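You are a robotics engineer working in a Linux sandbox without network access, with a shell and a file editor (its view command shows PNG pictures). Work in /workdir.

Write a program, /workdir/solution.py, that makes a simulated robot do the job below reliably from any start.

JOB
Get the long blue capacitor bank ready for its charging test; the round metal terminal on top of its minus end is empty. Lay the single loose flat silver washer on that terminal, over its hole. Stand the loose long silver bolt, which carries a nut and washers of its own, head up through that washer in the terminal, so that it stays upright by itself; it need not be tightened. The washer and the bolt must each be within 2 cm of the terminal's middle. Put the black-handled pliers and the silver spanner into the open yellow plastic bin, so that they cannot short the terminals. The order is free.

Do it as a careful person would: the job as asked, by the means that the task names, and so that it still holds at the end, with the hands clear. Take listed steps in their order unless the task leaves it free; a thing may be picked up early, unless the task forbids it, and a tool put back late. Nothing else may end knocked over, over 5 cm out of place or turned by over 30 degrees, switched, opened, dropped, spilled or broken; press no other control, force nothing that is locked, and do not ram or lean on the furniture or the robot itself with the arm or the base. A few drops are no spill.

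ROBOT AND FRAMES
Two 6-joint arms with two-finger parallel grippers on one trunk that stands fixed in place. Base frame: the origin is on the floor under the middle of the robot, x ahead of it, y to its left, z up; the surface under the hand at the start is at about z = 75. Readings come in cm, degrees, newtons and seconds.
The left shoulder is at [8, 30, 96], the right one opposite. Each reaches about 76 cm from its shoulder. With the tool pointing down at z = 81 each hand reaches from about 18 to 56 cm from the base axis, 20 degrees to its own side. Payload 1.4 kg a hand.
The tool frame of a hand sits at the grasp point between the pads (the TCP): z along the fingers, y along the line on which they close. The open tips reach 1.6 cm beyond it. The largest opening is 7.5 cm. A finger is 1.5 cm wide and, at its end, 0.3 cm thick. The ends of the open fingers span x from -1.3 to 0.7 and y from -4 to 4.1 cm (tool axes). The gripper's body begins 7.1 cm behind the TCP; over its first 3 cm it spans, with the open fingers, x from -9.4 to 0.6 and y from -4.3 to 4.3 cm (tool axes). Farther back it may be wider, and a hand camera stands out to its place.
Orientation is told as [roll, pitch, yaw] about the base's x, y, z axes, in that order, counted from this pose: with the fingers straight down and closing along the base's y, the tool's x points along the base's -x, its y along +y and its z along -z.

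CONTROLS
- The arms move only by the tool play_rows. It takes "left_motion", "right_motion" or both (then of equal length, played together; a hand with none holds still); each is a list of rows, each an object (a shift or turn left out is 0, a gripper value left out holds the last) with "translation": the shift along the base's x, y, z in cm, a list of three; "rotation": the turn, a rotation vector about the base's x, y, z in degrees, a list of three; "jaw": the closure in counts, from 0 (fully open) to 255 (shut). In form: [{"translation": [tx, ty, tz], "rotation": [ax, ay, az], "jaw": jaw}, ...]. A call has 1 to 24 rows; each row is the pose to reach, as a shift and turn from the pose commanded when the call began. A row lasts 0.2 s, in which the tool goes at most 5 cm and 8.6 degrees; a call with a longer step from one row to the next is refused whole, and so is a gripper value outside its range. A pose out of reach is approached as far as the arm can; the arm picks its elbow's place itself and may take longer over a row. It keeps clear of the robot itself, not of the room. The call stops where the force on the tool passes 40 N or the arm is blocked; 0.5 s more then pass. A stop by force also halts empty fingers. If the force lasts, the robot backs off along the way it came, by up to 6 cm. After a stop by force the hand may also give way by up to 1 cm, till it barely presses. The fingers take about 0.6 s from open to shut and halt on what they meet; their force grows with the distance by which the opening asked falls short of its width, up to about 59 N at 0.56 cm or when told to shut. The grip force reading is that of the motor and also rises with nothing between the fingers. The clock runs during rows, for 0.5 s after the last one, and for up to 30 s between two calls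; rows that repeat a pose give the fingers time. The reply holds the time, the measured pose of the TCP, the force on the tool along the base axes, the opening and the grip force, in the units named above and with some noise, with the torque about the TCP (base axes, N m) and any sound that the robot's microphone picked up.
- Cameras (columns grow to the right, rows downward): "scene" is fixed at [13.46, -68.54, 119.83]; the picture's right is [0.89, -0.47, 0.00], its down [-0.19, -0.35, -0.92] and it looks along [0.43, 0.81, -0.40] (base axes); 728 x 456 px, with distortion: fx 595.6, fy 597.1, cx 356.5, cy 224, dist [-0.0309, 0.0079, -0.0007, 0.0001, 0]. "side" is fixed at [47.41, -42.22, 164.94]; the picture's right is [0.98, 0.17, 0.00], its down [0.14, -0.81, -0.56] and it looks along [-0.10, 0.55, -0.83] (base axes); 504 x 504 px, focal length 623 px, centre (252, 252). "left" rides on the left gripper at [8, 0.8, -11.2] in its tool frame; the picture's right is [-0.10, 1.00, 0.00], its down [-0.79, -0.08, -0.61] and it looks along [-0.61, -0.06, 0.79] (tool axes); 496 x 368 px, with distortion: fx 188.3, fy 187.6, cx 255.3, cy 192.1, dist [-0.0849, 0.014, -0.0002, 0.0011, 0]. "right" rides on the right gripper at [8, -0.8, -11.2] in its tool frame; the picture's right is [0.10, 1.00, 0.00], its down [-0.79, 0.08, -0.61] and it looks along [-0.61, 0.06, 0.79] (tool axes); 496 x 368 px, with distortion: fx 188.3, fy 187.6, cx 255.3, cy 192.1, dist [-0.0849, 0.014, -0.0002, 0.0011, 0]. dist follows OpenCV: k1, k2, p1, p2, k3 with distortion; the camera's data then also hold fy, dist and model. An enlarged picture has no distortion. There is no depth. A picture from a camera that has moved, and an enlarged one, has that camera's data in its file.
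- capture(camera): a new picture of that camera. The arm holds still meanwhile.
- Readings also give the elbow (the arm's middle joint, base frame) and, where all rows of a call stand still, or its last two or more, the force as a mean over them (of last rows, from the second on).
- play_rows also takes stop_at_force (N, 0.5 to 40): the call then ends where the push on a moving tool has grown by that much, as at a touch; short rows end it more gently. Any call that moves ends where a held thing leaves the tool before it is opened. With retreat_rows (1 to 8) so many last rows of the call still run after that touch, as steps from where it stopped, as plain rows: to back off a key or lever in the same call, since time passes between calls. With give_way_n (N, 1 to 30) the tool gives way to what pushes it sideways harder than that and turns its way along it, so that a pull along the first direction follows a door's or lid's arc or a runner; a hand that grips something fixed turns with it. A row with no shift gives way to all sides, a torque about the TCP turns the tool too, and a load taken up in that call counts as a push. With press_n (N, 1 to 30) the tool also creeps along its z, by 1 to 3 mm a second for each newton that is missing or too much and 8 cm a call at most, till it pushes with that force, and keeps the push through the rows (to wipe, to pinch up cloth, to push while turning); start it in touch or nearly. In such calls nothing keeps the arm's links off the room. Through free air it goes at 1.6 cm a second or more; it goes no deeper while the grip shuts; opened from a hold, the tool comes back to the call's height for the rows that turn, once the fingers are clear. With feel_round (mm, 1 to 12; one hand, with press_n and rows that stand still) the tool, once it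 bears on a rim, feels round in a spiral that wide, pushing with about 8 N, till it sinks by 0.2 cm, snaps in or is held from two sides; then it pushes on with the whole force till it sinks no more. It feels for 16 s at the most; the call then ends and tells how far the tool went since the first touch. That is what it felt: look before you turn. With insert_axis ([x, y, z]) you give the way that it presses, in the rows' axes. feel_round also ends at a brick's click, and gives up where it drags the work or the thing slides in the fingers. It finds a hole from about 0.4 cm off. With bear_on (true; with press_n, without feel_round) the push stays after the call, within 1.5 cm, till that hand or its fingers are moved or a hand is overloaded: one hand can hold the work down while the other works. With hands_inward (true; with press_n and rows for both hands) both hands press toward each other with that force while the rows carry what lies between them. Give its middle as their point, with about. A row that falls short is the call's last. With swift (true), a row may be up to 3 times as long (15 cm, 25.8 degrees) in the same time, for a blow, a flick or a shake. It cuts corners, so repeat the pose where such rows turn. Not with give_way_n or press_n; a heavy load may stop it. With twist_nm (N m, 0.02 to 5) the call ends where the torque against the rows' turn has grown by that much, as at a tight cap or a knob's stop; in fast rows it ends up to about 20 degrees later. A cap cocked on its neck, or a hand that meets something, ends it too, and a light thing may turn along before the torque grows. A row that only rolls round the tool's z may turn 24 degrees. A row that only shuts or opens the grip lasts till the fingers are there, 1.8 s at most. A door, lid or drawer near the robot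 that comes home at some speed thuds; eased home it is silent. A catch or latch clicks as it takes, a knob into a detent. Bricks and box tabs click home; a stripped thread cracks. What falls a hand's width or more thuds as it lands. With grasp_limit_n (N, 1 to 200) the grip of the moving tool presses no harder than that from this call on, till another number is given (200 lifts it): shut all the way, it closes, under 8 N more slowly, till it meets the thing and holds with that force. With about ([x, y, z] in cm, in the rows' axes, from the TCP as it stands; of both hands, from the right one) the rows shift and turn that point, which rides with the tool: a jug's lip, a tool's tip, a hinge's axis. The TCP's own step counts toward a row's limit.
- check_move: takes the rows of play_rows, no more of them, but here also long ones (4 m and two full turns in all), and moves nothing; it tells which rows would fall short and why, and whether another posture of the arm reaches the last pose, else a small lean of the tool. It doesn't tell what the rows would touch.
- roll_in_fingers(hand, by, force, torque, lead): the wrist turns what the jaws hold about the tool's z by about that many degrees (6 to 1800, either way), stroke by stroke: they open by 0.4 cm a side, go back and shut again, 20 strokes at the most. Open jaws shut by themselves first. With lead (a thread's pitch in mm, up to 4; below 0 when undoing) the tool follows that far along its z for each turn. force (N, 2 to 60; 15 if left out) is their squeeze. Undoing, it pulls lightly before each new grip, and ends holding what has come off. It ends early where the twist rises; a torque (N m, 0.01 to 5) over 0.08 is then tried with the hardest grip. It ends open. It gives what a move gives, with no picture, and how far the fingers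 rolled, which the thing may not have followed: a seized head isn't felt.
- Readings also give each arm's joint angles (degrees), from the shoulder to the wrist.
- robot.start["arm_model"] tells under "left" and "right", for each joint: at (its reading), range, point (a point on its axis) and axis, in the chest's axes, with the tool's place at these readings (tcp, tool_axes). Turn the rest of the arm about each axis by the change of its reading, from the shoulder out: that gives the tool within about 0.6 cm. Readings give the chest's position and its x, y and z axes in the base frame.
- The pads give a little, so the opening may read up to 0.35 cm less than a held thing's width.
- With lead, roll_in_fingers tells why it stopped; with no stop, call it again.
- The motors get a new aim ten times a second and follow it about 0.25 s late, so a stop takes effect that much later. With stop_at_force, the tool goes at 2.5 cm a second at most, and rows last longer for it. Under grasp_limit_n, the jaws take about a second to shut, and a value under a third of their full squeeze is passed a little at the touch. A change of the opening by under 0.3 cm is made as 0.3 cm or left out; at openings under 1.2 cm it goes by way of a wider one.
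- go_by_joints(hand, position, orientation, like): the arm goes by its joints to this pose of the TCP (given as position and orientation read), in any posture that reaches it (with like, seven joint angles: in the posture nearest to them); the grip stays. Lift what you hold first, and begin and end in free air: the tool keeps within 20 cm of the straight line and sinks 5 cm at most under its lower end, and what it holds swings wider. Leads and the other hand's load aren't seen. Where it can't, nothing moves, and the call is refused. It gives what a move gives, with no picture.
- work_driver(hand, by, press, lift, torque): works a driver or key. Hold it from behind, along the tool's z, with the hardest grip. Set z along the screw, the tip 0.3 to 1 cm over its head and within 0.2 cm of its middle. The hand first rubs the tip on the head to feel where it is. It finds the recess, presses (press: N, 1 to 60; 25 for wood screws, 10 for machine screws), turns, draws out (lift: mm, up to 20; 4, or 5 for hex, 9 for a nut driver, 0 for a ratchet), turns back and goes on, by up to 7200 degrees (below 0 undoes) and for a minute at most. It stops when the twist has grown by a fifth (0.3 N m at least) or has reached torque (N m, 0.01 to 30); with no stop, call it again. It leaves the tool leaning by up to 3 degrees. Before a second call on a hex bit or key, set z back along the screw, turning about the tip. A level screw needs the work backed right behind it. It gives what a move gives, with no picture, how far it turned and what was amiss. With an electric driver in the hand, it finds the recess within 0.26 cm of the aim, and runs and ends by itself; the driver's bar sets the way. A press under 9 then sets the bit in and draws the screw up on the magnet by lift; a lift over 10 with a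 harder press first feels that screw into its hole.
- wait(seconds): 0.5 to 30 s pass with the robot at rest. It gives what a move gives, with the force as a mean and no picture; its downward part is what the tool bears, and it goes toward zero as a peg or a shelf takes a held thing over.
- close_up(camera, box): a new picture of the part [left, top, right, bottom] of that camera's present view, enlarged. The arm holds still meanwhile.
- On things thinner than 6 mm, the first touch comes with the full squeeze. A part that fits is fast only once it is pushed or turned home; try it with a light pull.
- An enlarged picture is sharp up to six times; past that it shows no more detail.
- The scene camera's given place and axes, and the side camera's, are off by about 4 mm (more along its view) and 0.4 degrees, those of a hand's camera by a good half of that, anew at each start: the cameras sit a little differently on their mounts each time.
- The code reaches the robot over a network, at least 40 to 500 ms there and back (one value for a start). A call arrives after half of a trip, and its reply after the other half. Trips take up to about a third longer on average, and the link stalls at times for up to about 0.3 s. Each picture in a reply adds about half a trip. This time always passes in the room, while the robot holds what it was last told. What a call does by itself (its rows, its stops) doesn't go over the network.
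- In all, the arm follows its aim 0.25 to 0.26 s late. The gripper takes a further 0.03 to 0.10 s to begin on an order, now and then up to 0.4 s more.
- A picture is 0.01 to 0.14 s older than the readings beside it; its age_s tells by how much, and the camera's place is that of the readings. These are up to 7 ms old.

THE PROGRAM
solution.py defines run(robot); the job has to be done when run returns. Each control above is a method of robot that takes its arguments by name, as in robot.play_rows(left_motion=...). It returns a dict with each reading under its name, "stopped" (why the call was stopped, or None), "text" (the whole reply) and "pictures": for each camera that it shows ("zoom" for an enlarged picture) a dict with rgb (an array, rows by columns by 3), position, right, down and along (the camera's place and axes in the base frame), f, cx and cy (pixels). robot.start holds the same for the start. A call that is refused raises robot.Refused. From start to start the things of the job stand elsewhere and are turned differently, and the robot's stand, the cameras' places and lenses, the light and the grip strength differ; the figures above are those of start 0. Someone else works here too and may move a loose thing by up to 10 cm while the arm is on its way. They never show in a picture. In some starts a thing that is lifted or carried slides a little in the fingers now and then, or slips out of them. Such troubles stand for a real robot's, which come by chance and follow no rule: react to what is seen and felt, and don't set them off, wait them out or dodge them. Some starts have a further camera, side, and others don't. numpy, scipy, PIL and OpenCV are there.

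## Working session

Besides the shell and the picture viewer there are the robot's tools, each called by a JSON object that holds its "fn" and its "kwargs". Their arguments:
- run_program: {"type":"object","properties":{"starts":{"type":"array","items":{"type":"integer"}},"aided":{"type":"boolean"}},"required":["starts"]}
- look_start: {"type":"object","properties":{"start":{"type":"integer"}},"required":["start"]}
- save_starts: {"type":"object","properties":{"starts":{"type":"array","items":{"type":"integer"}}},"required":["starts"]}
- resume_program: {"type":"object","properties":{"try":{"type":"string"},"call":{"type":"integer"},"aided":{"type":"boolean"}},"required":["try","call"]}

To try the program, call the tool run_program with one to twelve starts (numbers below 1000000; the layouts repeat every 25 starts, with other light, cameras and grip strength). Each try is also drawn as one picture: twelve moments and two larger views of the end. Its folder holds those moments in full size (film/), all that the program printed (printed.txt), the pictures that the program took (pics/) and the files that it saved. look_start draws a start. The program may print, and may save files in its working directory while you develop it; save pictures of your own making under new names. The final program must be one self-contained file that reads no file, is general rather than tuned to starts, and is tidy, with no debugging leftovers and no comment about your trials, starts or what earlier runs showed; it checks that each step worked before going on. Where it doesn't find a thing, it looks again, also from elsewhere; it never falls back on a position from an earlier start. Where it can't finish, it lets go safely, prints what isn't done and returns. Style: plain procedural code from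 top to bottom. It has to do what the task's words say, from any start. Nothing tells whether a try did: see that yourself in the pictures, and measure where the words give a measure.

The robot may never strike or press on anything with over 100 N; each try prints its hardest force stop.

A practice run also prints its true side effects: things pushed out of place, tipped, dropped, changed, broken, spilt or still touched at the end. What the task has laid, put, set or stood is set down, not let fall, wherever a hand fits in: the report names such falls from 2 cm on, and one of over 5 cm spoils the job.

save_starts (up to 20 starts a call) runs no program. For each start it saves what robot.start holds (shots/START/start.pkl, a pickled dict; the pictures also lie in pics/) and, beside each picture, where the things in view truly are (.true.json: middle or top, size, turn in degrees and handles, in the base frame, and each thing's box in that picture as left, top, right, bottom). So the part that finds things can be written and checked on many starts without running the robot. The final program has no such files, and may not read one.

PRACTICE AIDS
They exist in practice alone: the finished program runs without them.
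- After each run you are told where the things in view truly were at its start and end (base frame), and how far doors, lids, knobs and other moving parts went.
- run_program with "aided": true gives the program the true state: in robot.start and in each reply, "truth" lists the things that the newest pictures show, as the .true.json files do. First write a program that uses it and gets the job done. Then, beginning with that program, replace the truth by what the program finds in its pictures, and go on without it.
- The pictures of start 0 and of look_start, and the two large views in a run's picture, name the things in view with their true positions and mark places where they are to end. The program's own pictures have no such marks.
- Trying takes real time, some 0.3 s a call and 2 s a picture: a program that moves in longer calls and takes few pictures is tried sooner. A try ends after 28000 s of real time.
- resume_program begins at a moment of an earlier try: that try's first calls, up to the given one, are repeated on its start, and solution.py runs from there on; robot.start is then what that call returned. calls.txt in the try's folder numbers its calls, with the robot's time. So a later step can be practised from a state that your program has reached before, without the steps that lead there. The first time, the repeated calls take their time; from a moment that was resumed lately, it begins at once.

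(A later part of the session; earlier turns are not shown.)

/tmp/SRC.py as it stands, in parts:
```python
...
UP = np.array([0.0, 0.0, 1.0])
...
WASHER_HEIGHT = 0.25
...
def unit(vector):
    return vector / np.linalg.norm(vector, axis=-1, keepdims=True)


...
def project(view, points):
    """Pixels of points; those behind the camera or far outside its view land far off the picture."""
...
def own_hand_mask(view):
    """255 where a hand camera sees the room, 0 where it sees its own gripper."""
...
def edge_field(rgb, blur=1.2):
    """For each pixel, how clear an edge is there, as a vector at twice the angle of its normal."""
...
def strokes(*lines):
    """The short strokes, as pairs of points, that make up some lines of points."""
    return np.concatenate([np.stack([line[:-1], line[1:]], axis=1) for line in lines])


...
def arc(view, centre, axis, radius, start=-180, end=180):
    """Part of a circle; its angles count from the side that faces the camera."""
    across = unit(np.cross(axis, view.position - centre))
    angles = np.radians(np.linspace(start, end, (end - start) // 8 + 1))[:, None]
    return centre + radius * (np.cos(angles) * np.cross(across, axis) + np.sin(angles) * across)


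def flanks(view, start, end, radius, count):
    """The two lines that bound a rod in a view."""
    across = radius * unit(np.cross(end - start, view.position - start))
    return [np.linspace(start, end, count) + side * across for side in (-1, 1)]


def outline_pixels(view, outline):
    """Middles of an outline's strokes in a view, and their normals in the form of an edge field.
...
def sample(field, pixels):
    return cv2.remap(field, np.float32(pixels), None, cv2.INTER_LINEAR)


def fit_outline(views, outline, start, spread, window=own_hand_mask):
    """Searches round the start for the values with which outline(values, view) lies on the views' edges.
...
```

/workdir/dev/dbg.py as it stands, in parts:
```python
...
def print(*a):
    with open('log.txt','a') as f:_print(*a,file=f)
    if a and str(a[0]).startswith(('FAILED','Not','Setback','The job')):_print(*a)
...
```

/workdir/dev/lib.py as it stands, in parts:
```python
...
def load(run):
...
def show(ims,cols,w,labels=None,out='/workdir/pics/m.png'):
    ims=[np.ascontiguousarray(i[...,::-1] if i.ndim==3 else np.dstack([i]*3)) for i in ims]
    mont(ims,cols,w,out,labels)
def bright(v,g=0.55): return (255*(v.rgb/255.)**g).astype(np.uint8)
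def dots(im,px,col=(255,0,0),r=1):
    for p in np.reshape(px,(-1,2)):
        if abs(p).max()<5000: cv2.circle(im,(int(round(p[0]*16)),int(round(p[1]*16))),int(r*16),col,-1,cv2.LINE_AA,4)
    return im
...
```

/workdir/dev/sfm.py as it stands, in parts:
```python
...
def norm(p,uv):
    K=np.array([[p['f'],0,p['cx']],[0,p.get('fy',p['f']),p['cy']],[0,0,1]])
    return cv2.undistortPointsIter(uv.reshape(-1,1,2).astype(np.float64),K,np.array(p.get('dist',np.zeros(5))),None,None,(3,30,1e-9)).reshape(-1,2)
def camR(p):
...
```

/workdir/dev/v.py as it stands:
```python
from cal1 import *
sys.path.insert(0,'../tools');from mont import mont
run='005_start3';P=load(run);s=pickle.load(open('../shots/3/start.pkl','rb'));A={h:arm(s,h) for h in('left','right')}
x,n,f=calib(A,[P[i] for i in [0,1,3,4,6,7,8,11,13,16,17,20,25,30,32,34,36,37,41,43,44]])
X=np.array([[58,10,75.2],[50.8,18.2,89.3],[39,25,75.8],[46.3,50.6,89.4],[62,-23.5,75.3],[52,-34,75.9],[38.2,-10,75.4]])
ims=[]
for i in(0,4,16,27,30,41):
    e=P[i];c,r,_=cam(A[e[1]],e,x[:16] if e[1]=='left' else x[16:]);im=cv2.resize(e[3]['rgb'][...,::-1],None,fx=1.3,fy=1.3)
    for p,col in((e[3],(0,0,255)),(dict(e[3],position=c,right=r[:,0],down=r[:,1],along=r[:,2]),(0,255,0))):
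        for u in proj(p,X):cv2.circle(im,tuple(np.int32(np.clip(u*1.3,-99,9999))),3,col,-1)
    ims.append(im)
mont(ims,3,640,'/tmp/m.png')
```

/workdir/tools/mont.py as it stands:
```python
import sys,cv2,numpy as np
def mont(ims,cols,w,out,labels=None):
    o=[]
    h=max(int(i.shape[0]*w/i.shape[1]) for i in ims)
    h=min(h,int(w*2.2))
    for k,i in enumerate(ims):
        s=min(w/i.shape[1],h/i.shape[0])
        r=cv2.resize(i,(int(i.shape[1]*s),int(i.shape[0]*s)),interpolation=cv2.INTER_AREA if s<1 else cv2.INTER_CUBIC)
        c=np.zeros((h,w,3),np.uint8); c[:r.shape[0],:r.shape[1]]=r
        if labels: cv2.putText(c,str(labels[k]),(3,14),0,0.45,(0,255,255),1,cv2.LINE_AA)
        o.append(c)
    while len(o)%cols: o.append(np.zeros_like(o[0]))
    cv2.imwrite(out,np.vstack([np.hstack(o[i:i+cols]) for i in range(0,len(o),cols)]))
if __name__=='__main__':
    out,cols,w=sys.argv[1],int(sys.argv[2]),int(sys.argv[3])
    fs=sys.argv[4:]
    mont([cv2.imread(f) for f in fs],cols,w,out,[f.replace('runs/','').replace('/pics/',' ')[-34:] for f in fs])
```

```bash
cd /workdir && cat runs/079_start253/log.txt | cut -c1-200; echo; cut -c1-210 runs/079_start245/log.txt | sed -n 18,90p
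```

```text
matches [574, 626]
  85 terminal ok   0.72 [50.9  18.38 89.34  0.    0.    0.    0.  ] d [ 0.14 -0.41  0.04  0.  ] w 7.51 tip [46.67 19.89 99.61] [48.5, 34.9, 82.1] -82.0 0
bank [ 49.14  35.09  75.     0.     0.   276.     0.  ] bin [ 57.96 -11.99  74.77   0.     0.   179.77   0.  ]
  91 washer ok   0.53 [58.02  9.8  74.85  0.    0.    0.    0.  ] d [ 0.69 -0.2  -0.4   0.  ] w 7.51 tip [47.16 14.04 99.46] [58.0, 10.0, 75.1] -90.0 0
  plan [ 0.  -8.2 25.4  0.   0.   0.   0.   0.  -8.8  0.   0. ] 1.4
  96 washer ok   0.51 [58.33  9.92 75.09  0.    0.    0.    0.  ] d [0.31 0.12 0.24 0.  ] w 3.23 tip [57.97  9.86 80.41] [58.0, 10.0, 75.1] -90.0 0
     settle 3 [ 0.05  0.1  -0.06]
  101 washer ok   0.60 [58.39  9.98 75.    0.    0.    0.    0.  ] d [ 0.06  0.06 -0.09  0.  ] w 3.23 tip [58.28  9.81 77.14] [58.0, 10.0, 75.1] -90.0 0
     settle 7 [ 0.05  0.04 -0.05]
  110 washer ok   0.67 [58.35 10.   74.97  0.    0.    0.    0.  ] d [-0.05  0.03 -0.03  0.  ] w 3.23 tip [58.35  9.93 75.26] [58.0, 10.0, 75.1] -90.0 0
     settle 5 [0.04 0.01 0.11]
  123 washer held 0.73 0.73 [58.23  9.91 74.99  0.02 -0.01  0.    0.  ] w 2.21 in [0.27 0.05 1.36] [58.2, 9.8, 75.1] 1
  127 washer held 0.52 0.51 [58.16 10.07 77.64  0.02 -0.01  0.23  0.  ] w 2.21 in [0.31 0.06 1.3 ] [57.8, 10.1, 77.6] 1
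  plan [ 0.   0.   0.  -6.3  0.   0. ] 1.2
  132 washer held 0.74 0.72 [52.2  17.83 91.94 -0.04  0.02 -6.36  0.  ] w 2.21 in [0.29 0.06 1.33] [52.1, 17.5, 91.9] 3
  134 terminal ok   0.70 [51.01 18.59 89.21  0.    0.    0.    0.  ] d [ 0.12  0.22 -0.13  0.  ] w 2.21 tip [52.15 17.79 91.62] [48.5, 34.9, 82.1] -82.0 0
  plan [ 0.  0.  0. -7.  0.  0.] 1.6
     settle 6 [0.02 0.05 0.  ]
  143 seat 0.67 0.37 [51.14 18.47 89.46] [-0.04  0.12] [51.0, 18.3, 89.4]
     settle 7 [-0.01  0.06 -0.04]
  153 seat 0.65 0.48 [51.14 18.51 89.52] [-0.07  0.16] [51.1, 18.3, 89.5]
     settle 7 [-0.03 -0.01  0.08]
  163 seat 0.64 0.47 [51.12 18.68 89.47] [-0.08  0.16] [51.1, 18.4, 89.5]
     settle 7 [-0.03  0.03 -0.09]
  173 seat 0.61 0.46 [51.13 18.79 89.5 ] [-0.07  0.17] [51.1, 18.6, 89.5]
  177 seat 0.58 0.48 [51.15 18.67 89.52] [-0.3  -0.18] [51.1, 18.6, 89.4]

  plan [ 0.   0.   0.  -9.9  0.   0. ] 1.7
     settle 7 [ 0.08  0.03 -0.08]
  142 seat 0.59 0.34 [50.93 18.42 89.38] [ 0.01 -0.04] [50.9, 18.4, 89.4]
  146 seat 0.56 0.35 [50.85 18.34 89.49] [-0.06  0.04] [50.9, 18.4, 89.4]
checkpoint laid call 148
  151 washer ok   0.68 [50.8  18.27 89.57  0.01  0.01  0.    0.  ] d [-0.05 -0.07  0.08  0.  ] w 7.49 tip [47.6  19.36 99.39] [50.9, 18.4, 89.4] -98.0 0
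  plan [  0.  -25.2  13.6   0.    0.    0.    0.    0.  -31.3   0.    0. ] 1.9
  156 washer ok   0.67 [50.85 18.3  89.53  0.01  0.    0.    0.  ] d [ 0.06  0.03 -0.04  0.  ] w 3.33 tip [50.72 18.53 95.24] [50.9, 18.4, 89.4] -98.0 0
     settle 3 [ 0.   -0.03 -0.08]
  161 washer ok   0.55 [50.85 18.33 89.48 -0.   -0.    0.    0.  ] d [ 0.    0.03 -0.05  0.  ] w 3.33 tip [50.85 18.34 91.6 ] [50.9, 18.4, 89.4] -98.0 0
     settle 7 [0.05 0.01 0.24]
  170 washer ok   0.57 [50.85 18.35 89.49  0.   -0.    0.    0.  ] d [-0.01  0.03  0.01  0.  ] w 3.33 tip [50.8  18.29 89.44] [50.9, 18.4, 89.4] -98.0 0
     settle 2 [ 0.02  0.02 -0.1 ]
   PEEK 176 2.8000000000000003 5 w 2.74 0.57 [50.87 18.4  89.47  0.01 -0.  ] rel [ 0.01  0.04 -0.3 ] tip [50.93 18.33 89.18] ([50.9, 18.4, 89.4], 0)
   PEEK 179 0 5 w 2.28 0.60 [50.86 18.35 89.48  0.   -0.01] rel [-0.01 -0.01 -0.3 ] tip [50.92 18.33 89.18] ([50.9, 18.3, 89.4], 0)
   PEEK 182 0 200 w 2.21 0.58 [50.89 18.33 89.45 -0.   -0.01] rel [-0.03  0.   -0.27] tip [50.92 18.31 89.18] ([50.9, 18.3, 89.4], 0)
  185 washer held 0.55 0.55 [50.86 18.34 89.48 -0.   -0.01 -0.    0.  ] w 2.21 in [ 0.47 -0.    1.3 ] [50.9, 18.3, 89.4] 0
  189 washer held 0.59 0.59 [50.79 18.39 92.37  0.01 -0.01  0.1   0.  ] w 2.21 in [ 0.42 -0.03  1.41] [50.7, 18.4, 92.4] 0
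  plan [ 0.   0.   0.  50.2  0.   0. ] 1.8
  193 washer held 0.52 0.51 [51.95 18.85 91.68  0.    0.04 49.81  0.  ] w 2.21 in [0.51 0.04 1.27] [51.9, 18.7, 91.6] 1
  195 terminal ok   0.61 [50.92 18.49 89.26  0.    0.    0.    0.  ] d [0.13 0.11 0.02 0.  ] w 2.21 tip [52.06 18.87 91.37] [48.5, 34.9, 82.1] -82.0 0
  plan [  0.    0.    0.  -34.4   0.    0. ] 1.7
     settle 7 [ 0.1  -0.09  0.27]
  210 washer ok   0.70 [51.07 18.39 89.49  0.01  0.01 49.81  0.  ] d [-0.02 -0.12 -0.06  0.  ] w 7.49 tip [47.6  19.64 99.48] [51.1, 18.5, 89.4] -135.0 0
  plan [  0.  -70.3  14.1   0.    0.    0.    0.    0.   16.2   0.    0. ] 1.8
  214 washer ok   0.67 [51.09 18.42 89.5   0.02  0.01 49.81  0.  ] d [0.02 0.03 0.02 0.  ] w 3.27 tip [50.96 18.64 94.98] [51.1, 18.5, 89.4] -135.0 0
     settle 2 [-0.02  0.02 -0.05]
  219 washer ok   0.62 [51.1  18.44 89.47  0.01  0.01 49.81  0.  ] d [ 0.02  0.02 -0.04  0.  ] w 3.27 tip [51.12 18.43 91.59] [51.1, 18.5, 89.4] -135.0 0
     settle 5 [ 0.02  0.02 -0.09]
  227 washer ok   0.62 [51.09 18.51 89.47  0.01 -0.   49.81  0.  ] d [-0.02  0.08 -0.    0.  ] w 3.27 tip [51.09 18.48 89.75] [51.1, 18.5, 89.4] -135.0 0
     settle 7 [ 0.07 -0.13  0.23]
   PEEK 238 2.8000000000000003 5 w 2.87 0.58 [51.08 18.49 89.47  0.01  0.  ] rel [-0.18 -0.09 -0.33] tip [51.02 18.6  89.11] ([51.1, 18.5, 89.4], 0)
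   PEEK 241 0 5 w 2.28 0.51 [51.28 18.3  89.5   0.02  0.  ] rel [-0.3   0.01 -0.33] tip [51.08 18.37 89.11] ([51.3, 18.2, 89.4], 0)
   PEEK 244 0 200 w 2.21 0.51 [51.32 18.29 89.45  0.01 -0.01] rel [-0.33 -0.   -0.27] tip [51.08 18.38 89.11] ([51.3, 18.2, 89.4], 0)
  247 washer held 0.28 0.35 [51.16 18.29 89.33 -0.23  0.14 49.81  0.  ] w 2.21 in [ 0.32 -0.05  1.41] [51.3, 18.2, 89.4] 0
  251 washer held 0.64 0.65 [51.5  18.31 92.22  0.    0.   49.87  0.  ] w 2.21 in [ 0.01 -0.01  1.47] [51.3, 18.3, 92.3] 0
  plan [ 0.   0.   0.  88.5  0.   0. ] 1.7
  255 washer held 0.49 0.48 [52.13 18.83 91.59  0.02  0.01 87.94  0.  ] w 2.21 in [ 0.08 -0.    1.43] [52.0, 18.6, 91.7] 1
  257 terminal ok   0.60 [50.94 18.5  89.22  0.    0.    0.    0.  ] d [ 0.02  0.01 -0.04  0.  ] w 2.21 tip [51.78 18.74 91.33] [48.5, 34.9, 82.1] -82.0 0
  plan [ 0.   0.   0.  26.6  0.   0. ] 1.9
     settle 5 [ 0.01 -0.05  0.01]
  270 washer ok   0.71 [50.89 18.5  89.53  0.02  0.02 87.94  0.  ] d [-0.11  0.    0.13  0.  ] w 7.49 tip [47.41 19.33 99.41] [50.9, 18.6, 89.4] -146.0 0
  plan [   0.  -100.3   14.5    0.     0.     0.     0.     0.    43.2    0.     0. ] 2.0
  275 washer ok   0.66 [50.98 18.67 89.45  0.   -0.   87.94  0.  ] d [ 0.1   0.17 -0.08  0.  ] w 3.3 tip [50.83 18.46 94.98] [50.9, 18.6, 89.4] -146.0 0
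     settle 3 [-0.07 -0.03 -0.06]
  280 washer ok   0.54 [50.99 18.68 89.42  0.    0.01 87.94  0.  ] d [ 0.01  0.01 -0.03  0.  ] w 3.3 tip [51.05 18.7  91.53] [50.9, 18.6, 89.4] -146.0 0
     settle 4 [-0.01  0.04 -0.02]
  286 washer ok   0.56 [50.94 18.71 89.5   0.01  0.01 87.94  0.  ] d [-0.05  0.03  0.08  0.  ] w 3.3 tip [50.99 18.64 89.64] [50.9, 18.6, 89.4] -146.0 0
     settle 3 [-0.06  0.    0.08]
   PEEK 293 2.8000000000000003 5 w 2.9 0.54 [50.95 18.64 89.46  0.    0.01] rel [-0.11 -0.04 -0.29] tip [50.92 18.68 89.15] ([50.9, 18.6, 89.4], 0)
   PEEK 296 0 5 w 2.28 0.53 [50.97 18.71 89.47  0.   -0.  ] rel [-0.11 -0.01 -0.29] tip [50.94 18.73 89.16] ([50.9, 18.7, 89.4], 0)
   PEEK 299 0 200 w 2.21 0.56 [50.96 18.69 89.46  0.01  0.01] rel [-0.1  -0.01 -0.29] tip [50.93 18.7  89.16] ([50.9, 18.7, 89.4], 0)
  302 washer held 0.53 0.53 [50.97 18.68 89.46  0.    0.01 87.94  0.  ] w 2.21 in [ 0.36 -0.02  1.32] [50.9, 18.7, 89.4] 0
  306 washer held 0.66 0.66 [51.12 18.69 92.5  -0.    0.   87.94  0.  ] w 2.21 in [ 0.29 -0.03  1.45] [51.0, 18.7, 92.6] 0
  plan [  0.    0.    0.  123.3   0.    0. ] 1.9
  310 washer held 0.52 0.52 [ 52.1   18.93  91.81   0.02   0.04 122.48   0.  ] w 2.21 in [ 0.4  -0.02  1.23] [52.1, 18.8, 91.7] 1
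  312 terminal ok   0.60 [50.94 18.48 89.24  0.    0.    0.    0.  ] d [-0.   -0.02  0.02  0.  ] w 2.21 tip [52.1  18.96 91.45] [48.5, 34.9, 82.1] -82.0 0
  plan [ 0.   0.   0.  43.4  0.   0. ] 1.8
     settle 7 [ 0.05 -0.07  0.02]
```

```bash
cd /workdir && cat tools/v.py | head -40; cat dev/seat.py | head -60
```

```text
# python3 tools/v.py cols width RUN:tag[,tag][:slice] ...
exec(open('/workdir/dev/lib.py').read())
cols,w=int(sys.argv[1]),int(sys.argv[2]);ims=[];lab=[]
for a in sys.argv[3:]:
    run,tags,*sl=a.split(':',2);d=load(run)
    vs=[v for v in d['views'] if v.tag in tags.split(',')]
    if sl: vs=eval('vs['+sl[0]+']')
    for v in vs:
        im=bright(v,.7)
        for k,f in enumerate(v.fits): dots(im,f[3][::2],[(255,0,0),(0,255,0),(255,0,255)][k%3],.9)
        ims.append(im);lab.append(f"{run[4:]} {v.tag} {v.call} "+' '.join('%.2f'%f[2] for f in v.fits))
show(ims,cols,w,lab)
exec(open('/workdir/dev/lib.py').read())
import json,re
def raw(run,call):
    L=[l.split() for l in open(f'/workdir/runs/{run}/calls.txt')];pc=[int(l[0]) for l in L if l[-1] in('close_up','capture')]
    fs=sorted([f for f in glob.glob(f'/workdir/runs/{run}/pics/*.png') if '/000_' not in f],key=lambda f:int(f.split('/')[-1].split('_')[0]))
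    f=fs[pc[len(pc)-len(fs):].index(call)];j=json.load(open(f[:-3]+'json'));j['rgb']=cv2.imread(f)[...,::-1].copy();v=make_view(j);v.call=call;return v
def seat_outline(values,view):
    mouth=values[:3]+np.r_[values[3:5],-WASHER_HEIGHT]
    return np.concatenate([washer_outline(np.r_[values[:3],0,0,0],view),strokes(arc(view,mouth,UP,.405,40,320))])
if __name__=='__main__':
  V=[]
  for run in('026_start0','026_start2','028_start1','022_start1','022_start3','023_start3','023_start0','022_start0'):
    d=load(run);W=np.array(d['T']['washer']['centre'])
    for v in d['views']:
        if v.tag=='washer' and v.fits and v.fits[-1][1][2]>88 and v.fits[-1][1][2]<90.2 and v.fits[-1][2]>.25 and v.opening>2.6 or v.tag=='washer' and v.opening<1.8 and v.fits[-1][1][2]>88:
            t=[x for x in v.truth or [] if x['name']=='washer'];V.append((run,v,v.fits[-1][1][:3],W[:2]+[-7.16,8.26]-np.array(t[0]['centre'][:2]) if t else None))
  for run,c,t in(('028_start6',273,(.14,-.24)),('028_start6',311,(.14,-.24)),('028_start0',261,(.14,-.14)),('028_start0',299,(.14,-.14)),('028_start0',429,(.14,-.14))):
    v=raw(run,c);p=at_height(v,[[248,180]],89.55)[0];p=fit_outline([v],washer_outline,np.r_[p,0,0,0],[.4,.4,.5,0,0,0])[0][:3];V.append((run,v,p,t))
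  ims=[];lab=[]
  for run,v,p,t in V:
    x,q=fit_outline([v],seat_outline,np.r_[p,0,0],[.2,.2,.3,.15,.15])
    print(run,v.call,x,'%.2f'%q,'true',t)
    im=bright(v,.7);dots(im,project(v,seat_outline(x,v).mean(1))[::2],(255,0,0),.8);c=project(v,x[:3]).astype(int);ims.append(im[max(c[1]-95,0):c[1]+95,max(c[0]-95,0):c[0]+95]);lab.append(f'{run[:3]}{run[9:]} {v.call}')
  show(ims,5,300,lab)
```

```bash
cd /workdir && cat dev/lib.py && python3 tools/v.py 3 500 079_start253:seat,terminal:1: && ls -t /tmp/*.png | head -1
```

```text
import sys,pickle,glob,os
sys.path.insert(0,'/workdir/tools')
from mont import mont
src=''.join(open(f).read() for f in sorted(glob.glob('/workdir/src/[a-y]_*.py')))
exec(compile(src,'SRC','exec'))
open('/tmp/SRC.py','w').write(src)
np.set_printoptions(precision=2,suppress=True,linewidth=200)
def load(run):
    d=pickle.load(open(f'/workdir/runs/{run}/log.pkl','rb'))
    d['T']={t['name']:t for t in (d.get('truth') or [])}
    if run[:3] in('007','008'):
        for v in d['views']: v.centre=v.centre-0.5
    hs={}
    for v in d['views']:
        if v.hand is not None: v.hand=hs.setdefault(v.hand.name,v.hand)
    d['hands']=hs
    return d
RUNS=['007_start1','007_start5','007_start6','008_start3','008_start8','008_start11','008_start14','008_start17']
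def tagged(d,tag): return [v for v in d['views'] if v.tag==tag]

def show(ims,cols,w,labels=None,out='/workdir/pics/m.png'):
    ims=[np.ascontiguousarray(i[...,::-1] if i.ndim==3 else np.dstack([i]*3)) for i in ims]
    mont(ims,cols,w,out,labels)
def bright(v,g=0.55): return (255*(v.rgb/255.)**g).astype(np.uint8)
def dots(im,px,col=(255,0,0),r=1):
    for p in np.reshape(px,(-1,2)):
        if abs(p).max()<5000: cv2.circle(im,(int(round(p[0]*16)),int(round(p[1]*16))),int(r*16),col,-1,cv2.LINE_AA,4)
    return im
def cal(r): return pickle.load(open(f'/tmp/{r}.pkl','rb'))
/tmp/s.png
```

View /workdir/pics/m.png

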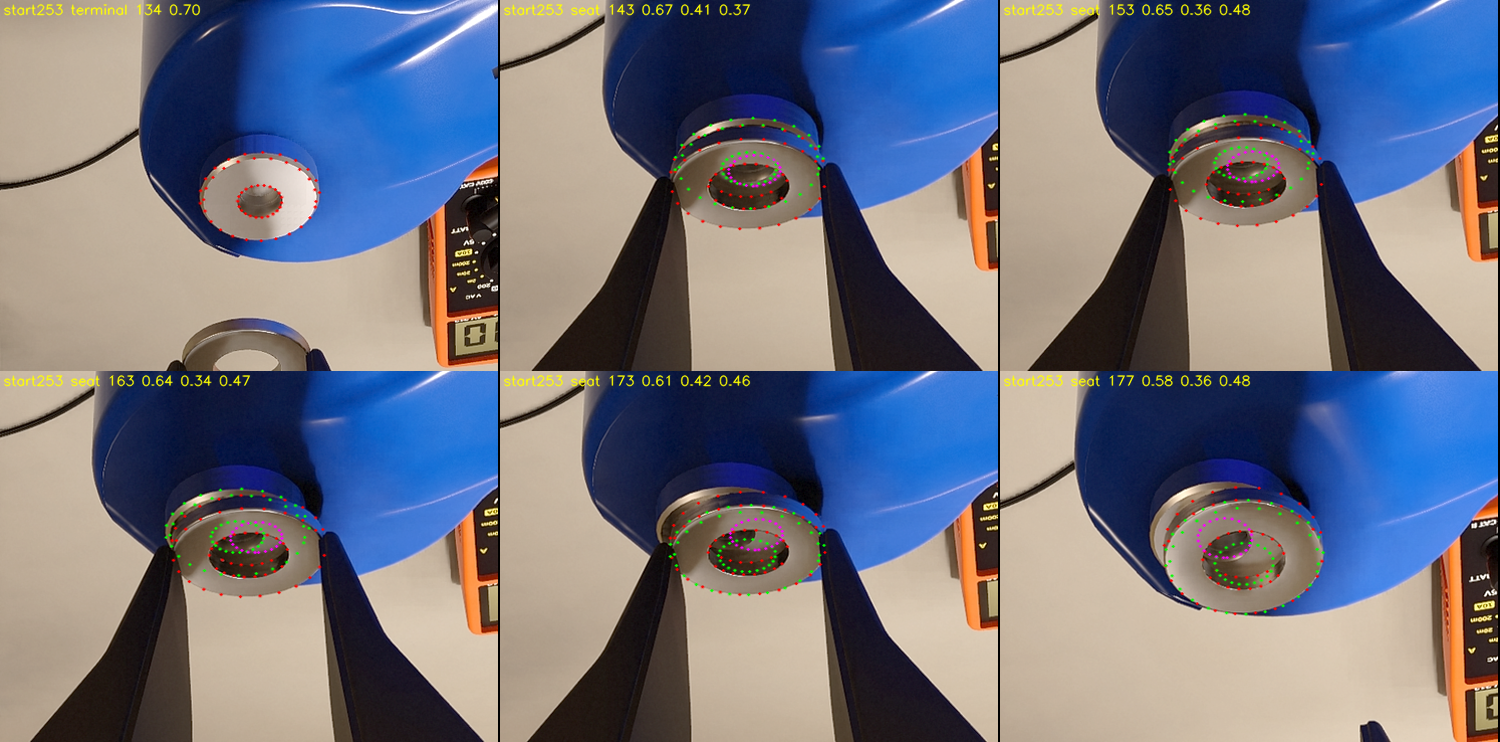

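```bash
cd /workdir && cat > dev/s4.py <<'EOF'
exec(open('/workdir/dev/lib.py').read())
import time
S=[];T=[]
for f in sorted(glob.glob('/workdir/runs/*/log.pkl')):
    run=f.split('/')[-2]
    if int(run[:3])<30:continue
    try:d=load(run)
    except Exception as e:print(run,e);continue
    bank=d['T'].get('supercapacitor bank');term=None
    for v in d['views']:
        if v.tag=='terminal' and v.fits and v.fits[0][2]>.5 and v.fits[0][0]=='terminal_outline':
            v.run=run;T.append(v);term=v.fits[0][1][:3].copy()
        if v.tag=='seat' and v.fits and v.fits[0][2]>.3 and term is not None:
            v.run=run;v.term=term;S.append(v)
    for v in d['views']:
        if v.tag in('seat','terminal'):v.hand=SimpleNamespace(name=v.hand.name)
print(len(S),len(T),sum(bool(v.truth) for v in S))
pickle.dump((S,T),open('/tmp/seat.pkl','wb'))
EOF
python dev/s4.py; nproc
```

```text
126 153 126
2
```

```bash
cd /workdir && cat > dev/s5.py <<'EOF'
exec(open('/workdir/dev/lib.py').read())
S,T=pickle.load(open('/tmp/seat.pkl','rb'))
from collections import Counter
print(Counter(v.run for v in S))
R=np.arange(0.95,1.35,0.01);D=np.arange(0,1.2,0.02)
M=np.zeros((2,len(D),len(R)));n=0
for v in T:
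    top=v.fits[0][1][:3];dist=np.linalg.norm(v.position-top)
    ang=np.degrees(np.arccos((v.position-top)[2]/dist))
    if dist>19 or ang<28:continue
    n+=1;F=edge_field(v.rgb)
    for j,r in enumerate(R):
        for i,d in enumerate(D):
            px,nr=outline_pixels(v,strokes(arc(v,top-d*UP,UP,r,-80,80)))
            M[0,i,j]+=(sample(F,px[None])[0]*nr).sum()/len(px)
            px,nr=outline_pixels(v,strokes(*flanks(v,top-(d-.05)*UP,top-(d+.05)*UP,r,3)))
            M[1,i,j]+=(sample(F,px[None])[0]*nr).sum()/len(px)
M/=n;print(n)
from scipy.ndimage import maximum_filter
for m in M:
    pk=np.argwhere((m==maximum_filter(m,5))&(m>.1))
    print([(round(D[i],2),round(R[j],2),round(m[i,j],2)) for i,j in pk])
im=np.hstack([cv2.resize(np.uint8(np.clip(m*400,0,255)),None,fx=8,fy=8,interpolation=0) for m in M])
cv2.imwrite('/tmp/s.png',im)
EOF
python dev/s5.py | sed 's/np.float64//g'
```

```text
Counter({'049_start106': 12, '072_start103': 12, '030_start6': 11, '072_start107': 10, '037_start19': 5, '054_start120': 5, '072_start108': 5, '079_start253': 5, '036_start14': 4, '036_start15': 4, '054_start117': 4, '072_start215': 4, '031_start1': 3, '034_start12': 3, '034_start13': 3, '034_start2': 3, '035_start7': 3, '036_start16': 3, '036_start9': 3, '037_start20': 3, '037_start22': 3, '037_start24': 3, '054_start103': 3, '054_start108': 3, '057_start215': 3, '049_start107': 2, '079_start245': 2, '079_start254': 2})
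36
[((0.0), (1.22), (0.11)), ((0.04), (1.01), (0.22)), ((0.06), (1.1), (0.26)), ((0.3), (0.95), (0.23)), ((0.5), (1.1), (0.12))]
[((0.24), (1.16), (0.14)), ((0.26), (1.1), (0.21)), ((0.28), (1.03), (0.15)), ((0.34), (1.24), (0.18)), ((0.4), (1.1), (0.21)), ((0.5), (1.09), (0.21)), ((0.52), (0.99), (0.16)), ((0.62), (1.14), (0.13)), ((0.68), (1.23), (0.11)), ((0.7), (0.95), (0.17)), ((0.94), (1.09), (0.11))]
```

View /tmp/s.png

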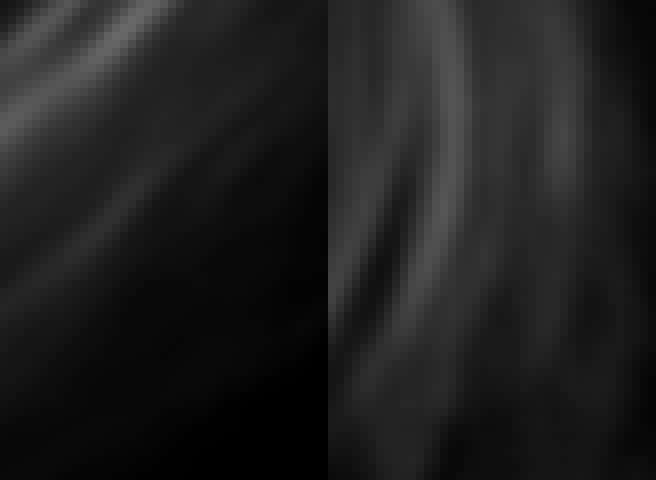

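```bash
cd /workdir && cat > dev/s6.py <<'EOF'
exec(open('/workdir/dev/lib.py').read())
S,T=pickle.load(open('/tmp/seat.pkl','rb'))
def tr(v,n):
    for t in v.truth:
        if t['name']==n:return np.array(t['centre'])
def disc(view,centre,radius):
    return cv2.fillConvexPoly(np.zeros(view.rgb.shape[:2],np.uint8),np.int32(project(view,arc(view,centre,UP,radius)).round()),1)
def window2(top,view,big=1.25):
    a=[disc(view,top-d*UP,.56) for d in(0,WASHER_HEIGHT)];b=[disc(view,top-d*UP,big) for d in(0,WASHER_HEIGHT)]
    return (a[0]&a[1]|1-(b[0]|b[1]))&own_hand_mask(view)
def out2(m,view,rep=1):
    return strokes(*[arc(view,m,UP,.4)]*rep,arc(view,m,UP,1.033),arc(view,m-.062*UP,UP,1.1,-96,96),arc(view,m-.5*UP,UP,1.1,-88,88),*flanks(view,m-.06*UP,m-.5*UP,1.1,4))
rows=[];prev=None;run=None
for v in S:
    if not hasattr(v,'tool'):continue
    w,b=tr(v,'washer'),tr(v,'supercapacitor bank')
    if w is None or b is None or abs(w[2]-89.4)>.15:continue
    true=(b+[2.37,-16.55,0]-w)[:2]
    if np.linalg.norm(true)>1:continue
    top=v.fits[0][1][:3];old=(v.fits[-1][1][:3]-top)[:2]
    exp=np.r_[(top+v.term)[:2]/2,top[2]-WASHER_HEIGHT]
    res=[old];q=[v.fits[-1][2]]
    for rep in(1,2,3):
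        m,s=fit_outline([v],lambda m,view:out2(m,view,rep),exp,[.2,.2,0],lambda view:window2(top,view));res.append((m-top)[:2]);q.append(s)
    ang=np.degrees(np.arccos(unit(v.position-top)[2]))
    v.res=res;v.true=true;v.ang=ang;v.q=q;v.top=top
    rows.append(v)
pickle.dump(rows,open('/tmp/rows.pkl','wb'))
E=np.array([[r-v.true for r in v.res] for v in rows]);E-=np.median(E[:,0],0)
e=np.linalg.norm(E,axis=2);print(len(rows),np.median(np.array([[r-v.true for r in v.res] for v in rows]),0))
print('med',np.median(e,0),'p90',np.percentile(e,90,0),'max',e.max(0),'>.15',(e>.15).sum(0))
for v,x in zip(rows,e):
    if x.max()>.13:print(v.run,v.call,int(v.ang),x,np.array(v.q),v.true)
EOF
python dev/s6.py
```

```text
122 [[-0.    0.01]
 [-0.25  0.03]
 [-0.02  0.  ]
 [-0.01  0.  ]]
med [0.06 0.34 0.05 0.05] p90 [0.24 0.71 0.47 0.22] max [0.69 1.05 1.05 1.05] >.15 [25 84 35 18]
030_start6 268 45 [0.17 0.08 0.08 0.08] [0.53 0.41 0.51 0.52] [ 0.17 -0.05]
030_start6 274 45 [0.06 0.5  0.03 0.03] [0.5  0.19 0.36 0.35] [-0.03 -0.05]
030_start6 317 25 [0.06 0.49 0.23 0.06] [0.56 0.17 0.23 0.4 ] [-0.03 -0.05]
030_start6 348 25 [0.06 0.43 0.01 0.01] [0.53 0.19 0.46 0.45] [-0.03  0.05]
030_start6 380 25 [0.06 0.44 0.01 0.04] [0.55 0.21 0.39 0.38] [-0.03  0.05]
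030_start6 399 25 [0.06 0.32 0.32 0.32] [0.56 0.24 0.24 0.26] [-0.03  0.05]
030_start6 431 24 [0.09 0.32 0.06 0.05] [0.53 0.22 0.4  0.4 ] [0.07 0.05]
030_start6 462 24 [0.17 0.48 0.48 0.22] [0.62 0.33 0.33 0.49] [ 0.17 -0.05]
030_start6 494 24 [0.18 0.48 0.48 0.48] [0.6  0.34 0.34 0.34] [0.17 0.05]
030_start6 512 24 [0.18 0.49 0.49 0.49] [0.56 0.34 0.34 0.34] [0.17 0.05]
031_start1 221 43 [0.06 0.39 0.05 0.05] [0.54 0.14 0.48 0.51] [-0.03  0.05]
031_start1 296 25 [0.06 0.28 0.28 0.04] [0.57 0.24 0.27 0.49] [-0.03  0.05]
034_start12 224 32 [0.06 0.63 0.04 0.03] [0.4  0.15 0.16 0.17] [-0.03 -0.05]
034_start12 263 23 [0.06 0.25 0.25 0.04] [0.52 0.25 0.24 0.42] [-0.03 -0.05]
034_start13 225 42 [0.09 0.46 0.01 0.01] [0.59 0.25 0.61 0.61] [0.07 0.05]
034_start13 304 24 [0.09 0.48 0.02 0.02] [0.56 0.16 0.43 0.44] [0.07 0.05]
034_start2 227 53 [0.06 0.64 0.64 0.63] [0.49 0.19 0.2  0.2 ] [-0.03 -0.05]
034_start2 273 28 [0.06 0.25 0.24 0.01] [0.58 0.27 0.27 0.49] [-0.03 -0.05]
035_start7 404 48 [0.53 0.39 0.05 0.05] [0.47 0.21 0.26 0.35] [ 0.47 -0.25]
035_start7 408 38 [0.53 0.04 0.04 0.04] [0.46 0.33 0.41 0.48] [ 0.47 -0.25]
035_start7 505 33 [0.53 1.05 1.05 1.05] [0.55 0.18 0.17 0.16] [ 0.47 -0.25]
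036_start14 228 44 [0.35 0.85 0.22 0.22] [0.59 0.14 0.37 0.4 ] [ 0.17 -0.05]
036_start14 282 25 [0.03 0.28 0.04 0.03] [0.38 0.2  0.41 0.4 ] [-0.03  0.05]
036_start15 225 46 [0.24 0.45 0.16 0.16] [0.46 0.15 0.48 0.47] [-0.13  0.05]
036_start15 233 47 [0.04 0.55 0.04 0.04] [0.57 0.12 0.56 0.56] [-0.03 -0.05]
036_start15 277 26 [0.03 0.25 0.03 0.03] [0.41 0.23 0.4  0.4 ] [-0.03 -0.05]
036_start16 218 42 [0.07 0.4  0.07 0.07] [0.54 0.17 0.56 0.55] [-0.03  0.05]
036_start16 262 24 [0.07 0.28 0.27 0.07] [0.4  0.23 0.23 0.4 ] [-0.03  0.05]
036_start9 267 33 [0.02 0.66 0.02 0.02] [0.18 0.17 0.2  0.19] [-0.03 -0.05]
036_start9 309 25 [0.01 0.23 0.23 0.01] [0.35 0.24 0.22 0.34] [-0.03 -0.05]
037_start19 231 39 [0.17 0.27 0.19 0.19] [0.39 0.15 0.29 0.28] [-0.13 -0.05]
037_start19 239 40 [0.04 0.42 0.04 0.04] [0.35 0.11 0.35 0.35] [-0.03 -0.05]
037_start19 281 23 [0.01 0.4  0.24 0.01] [0.4  0.16 0.18 0.37] [-0.03 -0.05]
037_start20 260 53 [0.04 0.7  0.05 0.05] [0.49 0.14 0.45 0.47] [ 0.07 -0.05]
037_start20 264 42 [0.05 0.26 0.04 0.04] [0.39 0.18 0.4  0.4 ] [ 0.07 -0.05]
037_start20 305 30 [0.11 0.33 0.33 0.11] [0.26 0.22 0.2  0.22] [ 0.07 -0.05]
037_start22 224 31 [0.07 0.74 0.07 0.07] [0.19 0.1  0.16 0.19] [ 0.07 -0.05]
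037_start22 270 23 [0.04 0.5  0.5  0.04] [0.41 0.17 0.14 0.41] [ 0.07 -0.05]
037_start24 230 42 [0.03 0.48 0.03 0.03] [0.59 0.2  0.58 0.6 ] [-0.03  0.05]
037_start24 234 33 [0.11 0.22 0.03 0.03] [0.26 0.17 0.31 0.28] [-0.03  0.05]
037_start24 271 24 [0.01 0.29 0.3  0.03] [0.5  0.23 0.25 0.52] [-0.03  0.05]
049_start106 221 44 [0.19 0.12 0.12 0.12] [0.62 0.32 0.4  0.43] [ 0.07 -0.15]
049_start106 270 24 [0.07 0.56 0.33 0.07] [0.43 0.16 0.25 0.38] [ 0.07 -0.05]
049_start106 284 24 [0.69 0.03 0.03 0.03] [0.17 0.43 0.43 0.43] [-0.53  0.25]
049_start106 463 42 [0.24 0.45 0.14 0.14] [0.54 0.16 0.4  0.42] [ 0.17 -0.05]
049_start106 478 41 [0.02 0.45 0.02 0.02] [0.57 0.15 0.44 0.48] [-0.03  0.05]
049_start106 518 25 [0.03 0.29 0.29 0.03] [0.47 0.2  0.23 0.44] [-0.03  0.05]
054_start103 348 49 [0.04 0.55 0.03 0.03] [0.32 0.18 0.38 0.37] [-0.03 -0.05]
054_start103 352 47 [0.04 0.47 0.07 0.07] [0.32 0.14 0.35 0.32] [-0.03 -0.05]
054_start103 390 33 [0.05 0.2  0.05 0.03] [0.38 0.33 0.34 0.31] [-0.03 -0.05]
054_start108 230 48 [0.06 0.52 0.06 0.06] [0.33 0.22 0.48 0.45] [0.07 0.05]
054_start108 269 28 [0.04 0.59 0.04 0.04] [0.37 0.15 0.34 0.34] [0.07 0.05]
054_start117 232 47 [0.31 0.78 0.17 0.16] [0.55 0.1  0.31 0.33] [ 0.17 -0.15]
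054_start117 242 47 [0.04 0.45 0.04 0.04] [0.48 0.13 0.46 0.47] [-0.03 -0.05]
054_start117 246 37 [0.04 0.77 0.04 0.04] [0.33 0.24 0.33 0.33] [-0.03 -0.05]
054_start117 292 27 [0.06 0.23 0.05 0.05] [0.37 0.2  0.36 0.36] [-0.03 -0.05]
054_start120 267 53 [0.18 0.2  0.2  0.2 ] [0.42 0.28 0.3  0.28] [-0.03 -0.15]
054_start120 276 54 [0.25 0.75 0.09 0.08] [0.53 0.13 0.35 0.35] [ 0.17 -0.05]
054_start120 287 54 [0.03 0.69 0.04 0.04] [0.49 0.18 0.43 0.47] [-0.03 -0.05]
054_start120 291 43 [0.  0.3 0.  0. ] [0.41 0.15 0.4  0.41] [-0.03 -0.05]
054_start120 332 32 [0.01 0.25 0.24 0.24] [0.25 0.27 0.25 0.23] [-0.03 -0.05]
057_start215 263 47 [0.1  0.59 0.1  0.1 ] [0.49 0.16 0.53 0.52] [ 0.17 -0.05]
057_start215 314 27 [0.06 0.7  0.06 0.06] [0.4  0.16 0.32 0.4 ] [ 0.17 -0.05]
072_start103 279 33 [0.01 0.71 0.01 0.01] [0.33 0.14 0.3  0.31] [ 0.07 -0.05]
072_start103 299 32 [0.02 0.35 0.02 0.02] [0.33 0.2  0.33 0.33] [ 0.07 -0.05]
072_start103 319 31 [0.1  0.09 0.13 0.14] [0.35 0.29 0.25 0.22] [ 0.37 -0.15]
072_start103 503 55 [0.42 0.37 0.37 0.36] [0.36 0.31 0.3  0.3 ] [ 0.17 -0.05]
072_start103 523 55 [0.46 1.04 0.75 0.37] [0.29 0.16 0.15 0.34] [ 0.37 -0.05]
072_start103 533 54 [0.05 0.74 0.07 0.07] [0.46 0.15 0.46 0.47] [ 0.07 -0.05]
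072_start103 538 41 [0.01 0.8  0.03 0.03] [0.25 0.22 0.26 0.24] [ 0.07 -0.05]
072_start103 579 33 [0.03 0.74 0.03 0.03] [0.29 0.16 0.3  0.3 ] [ 0.07 -0.05]
072_start107 233 52 [0.23 0.03 0.03 0.03] [0.51 0.49 0.52 0.54] [-0.23  0.15]
072_start107 401 48 [0.4  0.83 0.84 0.3 ] [0.66 0.15 0.15 0.21] [ 0.37 -0.25]
072_start107 412 48 [0.08 0.37 0.37 0.09] [0.47 0.17 0.16 0.26] [ 0.07 -0.05]
072_start107 418 47 [0.04 0.66 0.05 0.05] [0.35 0.11 0.32 0.33] [ 0.07 -0.05]
072_start107 422 36 [0.05 0.7  0.05 0.05] [0.37 0.19 0.28 0.31] [ 0.07 -0.05]
072_start107 466 32 [0.04 0.65 0.64 0.04] [0.51 0.19 0.17 0.48] [ 0.07 -0.05]
072_start107 503 28 [0.05 0.6  0.04 0.04] [0.4  0.18 0.37 0.38] [ 0.07 -0.05]
072_start108 226 48 [0.24 0.27 0.27 0.29] [0.39 0.2  0.19 0.31] [-0.13  0.05]
072_start108 234 49 [0.09 0.64 0.1  0.1 ] [0.51 0.23 0.55 0.53] [ 0.07 -0.15]
072_start108 242 49 [0.04 0.58 0.58 0.04] [0.37 0.22 0.21 0.48] [ 0.07 -0.05]
072_start108 291 27 [0.06 0.52 0.06 0.06] [0.39 0.16 0.33 0.35] [ 0.07 -0.05]
072_start215 237 51 [0.21 0.86 0.86 0.86] [0.48 0.24 0.24 0.24] [ 0.17 -0.05]
072_start215 244 50 [0.04 0.65 0.65 0.06] [0.52 0.2  0.2  0.47] [-0.03 -0.05]
072_start215 248 38 [0.09 0.42 0.02 0.02] [0.35 0.15 0.35 0.32] [-0.03 -0.05]
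072_start215 291 27 [0.05 0.32 0.04 0.04] [0.38 0.27 0.46 0.44] [-0.03 -0.05]
079_start245 142 53 [0.04 0.6  0.6  0.03] [0.34 0.22 0.22 0.5 ] [-0.03 -0.05]
079_start245 146 41 [0.09 0.4  0.06 0.06] [0.35 0.21 0.39 0.34] [-0.03 -0.05]
079_start253 153 55 [0.21 0.2  0.2  0.2 ] [0.48 0.63 0.56 0.51] [-0.23  0.05]
079_start253 163 55 [0.18 0.14 0.13 0.13] [0.47 0.67 0.63 0.61] [-0.23 -0.05]
079_start253 173 55 [0.44 0.02 0.03 0.03] [0.46 0.7  0.67 0.64] [-0.23 -0.25]
079_start254 142 53 [0.02 0.65 0.02 0.02] [0.51 0.15 0.39 0.44] [-0.03  0.05]
```

```bash
cd /workdir && cat > dev/s7.py <<'EOF'
exec(open('/workdir/dev/lib.py').read())
rows=pickle.load(open('/tmp/rows.pkl','rb'))
ims=[];lab=[]
for v in rows:
    if np.linalg.norm(v.res[0]-v.true)<.2:continue
    im=bright(v,.7)
    for r,c in((v.res[0],(255,0,255)),(v.true,(0,255,0))):dots(im,project(v,arc(v,v.top+np.r_[r,-.25],UP,.4))[::3],c,.8)
    c=project(v,v.top).astype(int);im=cv2.copyMakeBorder(im,100,100,100,100,0)
    ims.append(im[c[1]:c[1]+170,c[0]:c[0]+200]);lab.append(f'{v.run[:3]} {v.run[9:]} {v.call}')
    print(v.run,v.call,int(v.ang),'old',v.res[0],'true',v.true,'prior',v.term-v.top+[0,0,.25],v.opening)
show(ims,6,256,lab)
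EOF
python dev/s7.py
```

```text
035_start7 404 48 old [0. 0.] true [ 0.47 -0.25] prior [-0.14 -0.08  0.02] 2.32
035_start7 408 38 old [0. 0.] true [ 0.47 -0.25] prior [-0.04 -0.04 -0.11] 3.91
035_start7 505 33 old [0. 0.] true [ 0.47 -0.25] prior [-0.04  0.05  0.  ] 7.5
036_start14 228 44 old [-0.14  0.12] true [ 0.17 -0.05] prior [-0.16 -0.04  0.3 ] 2.28
036_start15 225 46 old [ 0.09 -0.03] true [-0.13  0.05] prior [ 0.02 -0.15  0.09] 2.28
049_start106 284 24 old [0.13 0.05] true [-0.53  0.25] prior [-0.5   0.04 -0.13] 1.6
049_start106 463 42 old [-0.06  0.03] true [ 0.17 -0.05] prior [0.06 0.21 0.15] 2.27
054_start117 232 47 old [-0.12 -0.01] true [ 0.17 -0.15] prior [-0.15 -0.17  0.2 ] 2.3
054_start120 276 54 old [-0.05  0.08] true [ 0.17 -0.05] prior [-0.06 -0.06  0.22] 2.25
072_start103 503 55 old [-0.24  0.08] true [ 0.17 -0.05] prior [-0.03  0.02  0.38] 2.21
072_start103 523 55 old [-0.07  0.1 ] true [ 0.37 -0.05] prior [0.15 0.01 0.46] 2.21
072_start107 233 52 old [-0.02  0.09] true [-0.23  0.15] prior [-0.13  0.02 -0.02] 2.21
072_start107 401 48 old [-0.01 -0.12] true [ 0.37 -0.25] prior [ 0.08 -0.26  0.1 ] 2.28
072_start108 226 48 old [ 0.07 -0.08] true [-0.13  0.05] prior [-0.05 -0.28  0.05] 2.2
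072_start215 237 51 old [-0.03  0.03] true [ 0.17 -0.05] prior [-0.14 -0.06  0.16] 2.21
079_start253 153 55 old [-0.04 -0.02] true [-0.23  0.05] prior [-0.26 -0.2  -0.01] 2.21
079_start253 173 55 old [-0.07  0.17] true [-0.23 -0.25] prior [-0.28 -0.3   0.01] 2.21
```

View /workdir/pics/m.png

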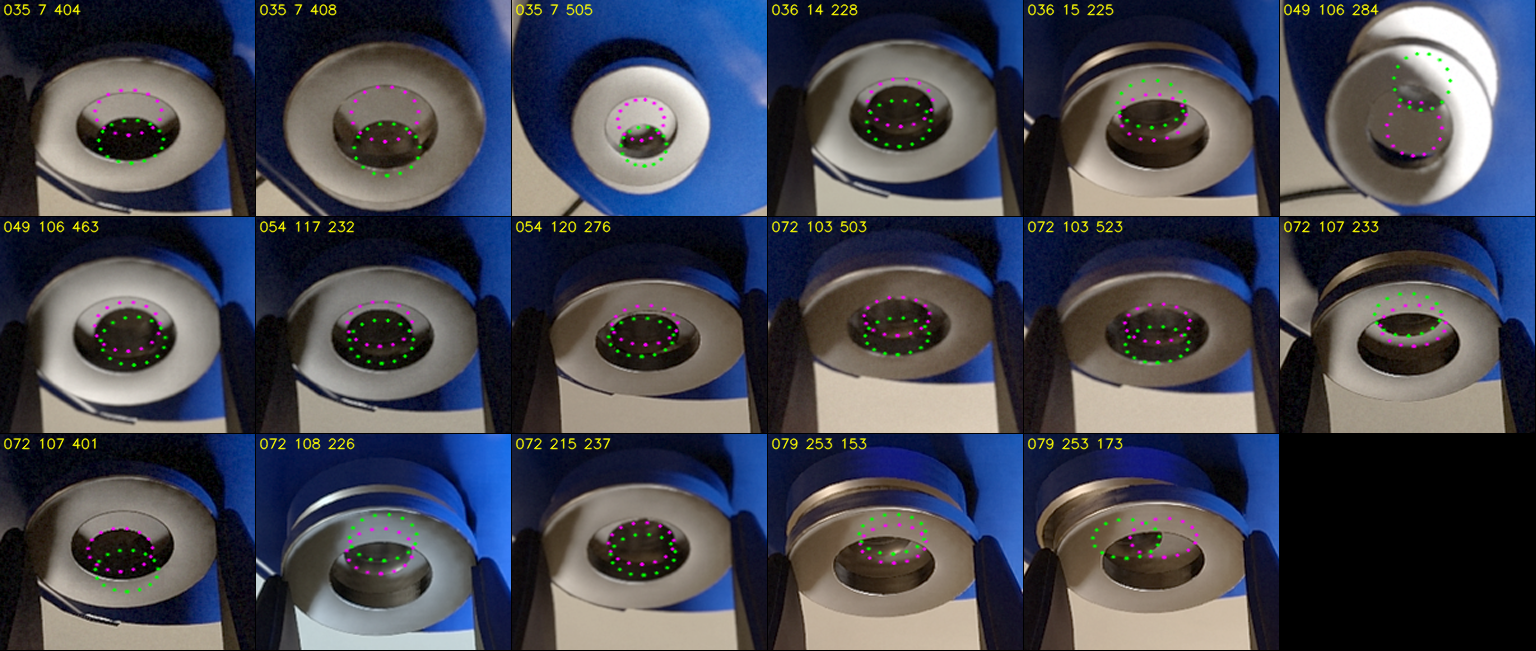

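```bash
cd /workdir && cat > solution.py <<'EOF'
def run(robot):
    r = robot.start
    print(r["left_position"], r["left_orientation"], r["left_width"], r["left_gripper_force"])
    box=[200,150,310,232]
    robot.close_up(camera="left", box=box)
    for jaw,f in ((160,5),(255,5),(255,200)):
        r = robot.play_rows(left_motion=[{"jaw": jaw}]*4, grasp_limit_n=f)
        r = robot.wait(seconds=0.5)
        print(r["left_position"], r["left_orientation"], r["left_width"], r["left_gripper_force"])
        p=robot.close_up(camera="left", box=box)
        print([(t['centre'],t['tilt']) for t in p.get('truth',[]) if t['name']=='washer'])
EOF
```

```text
(no output)
```

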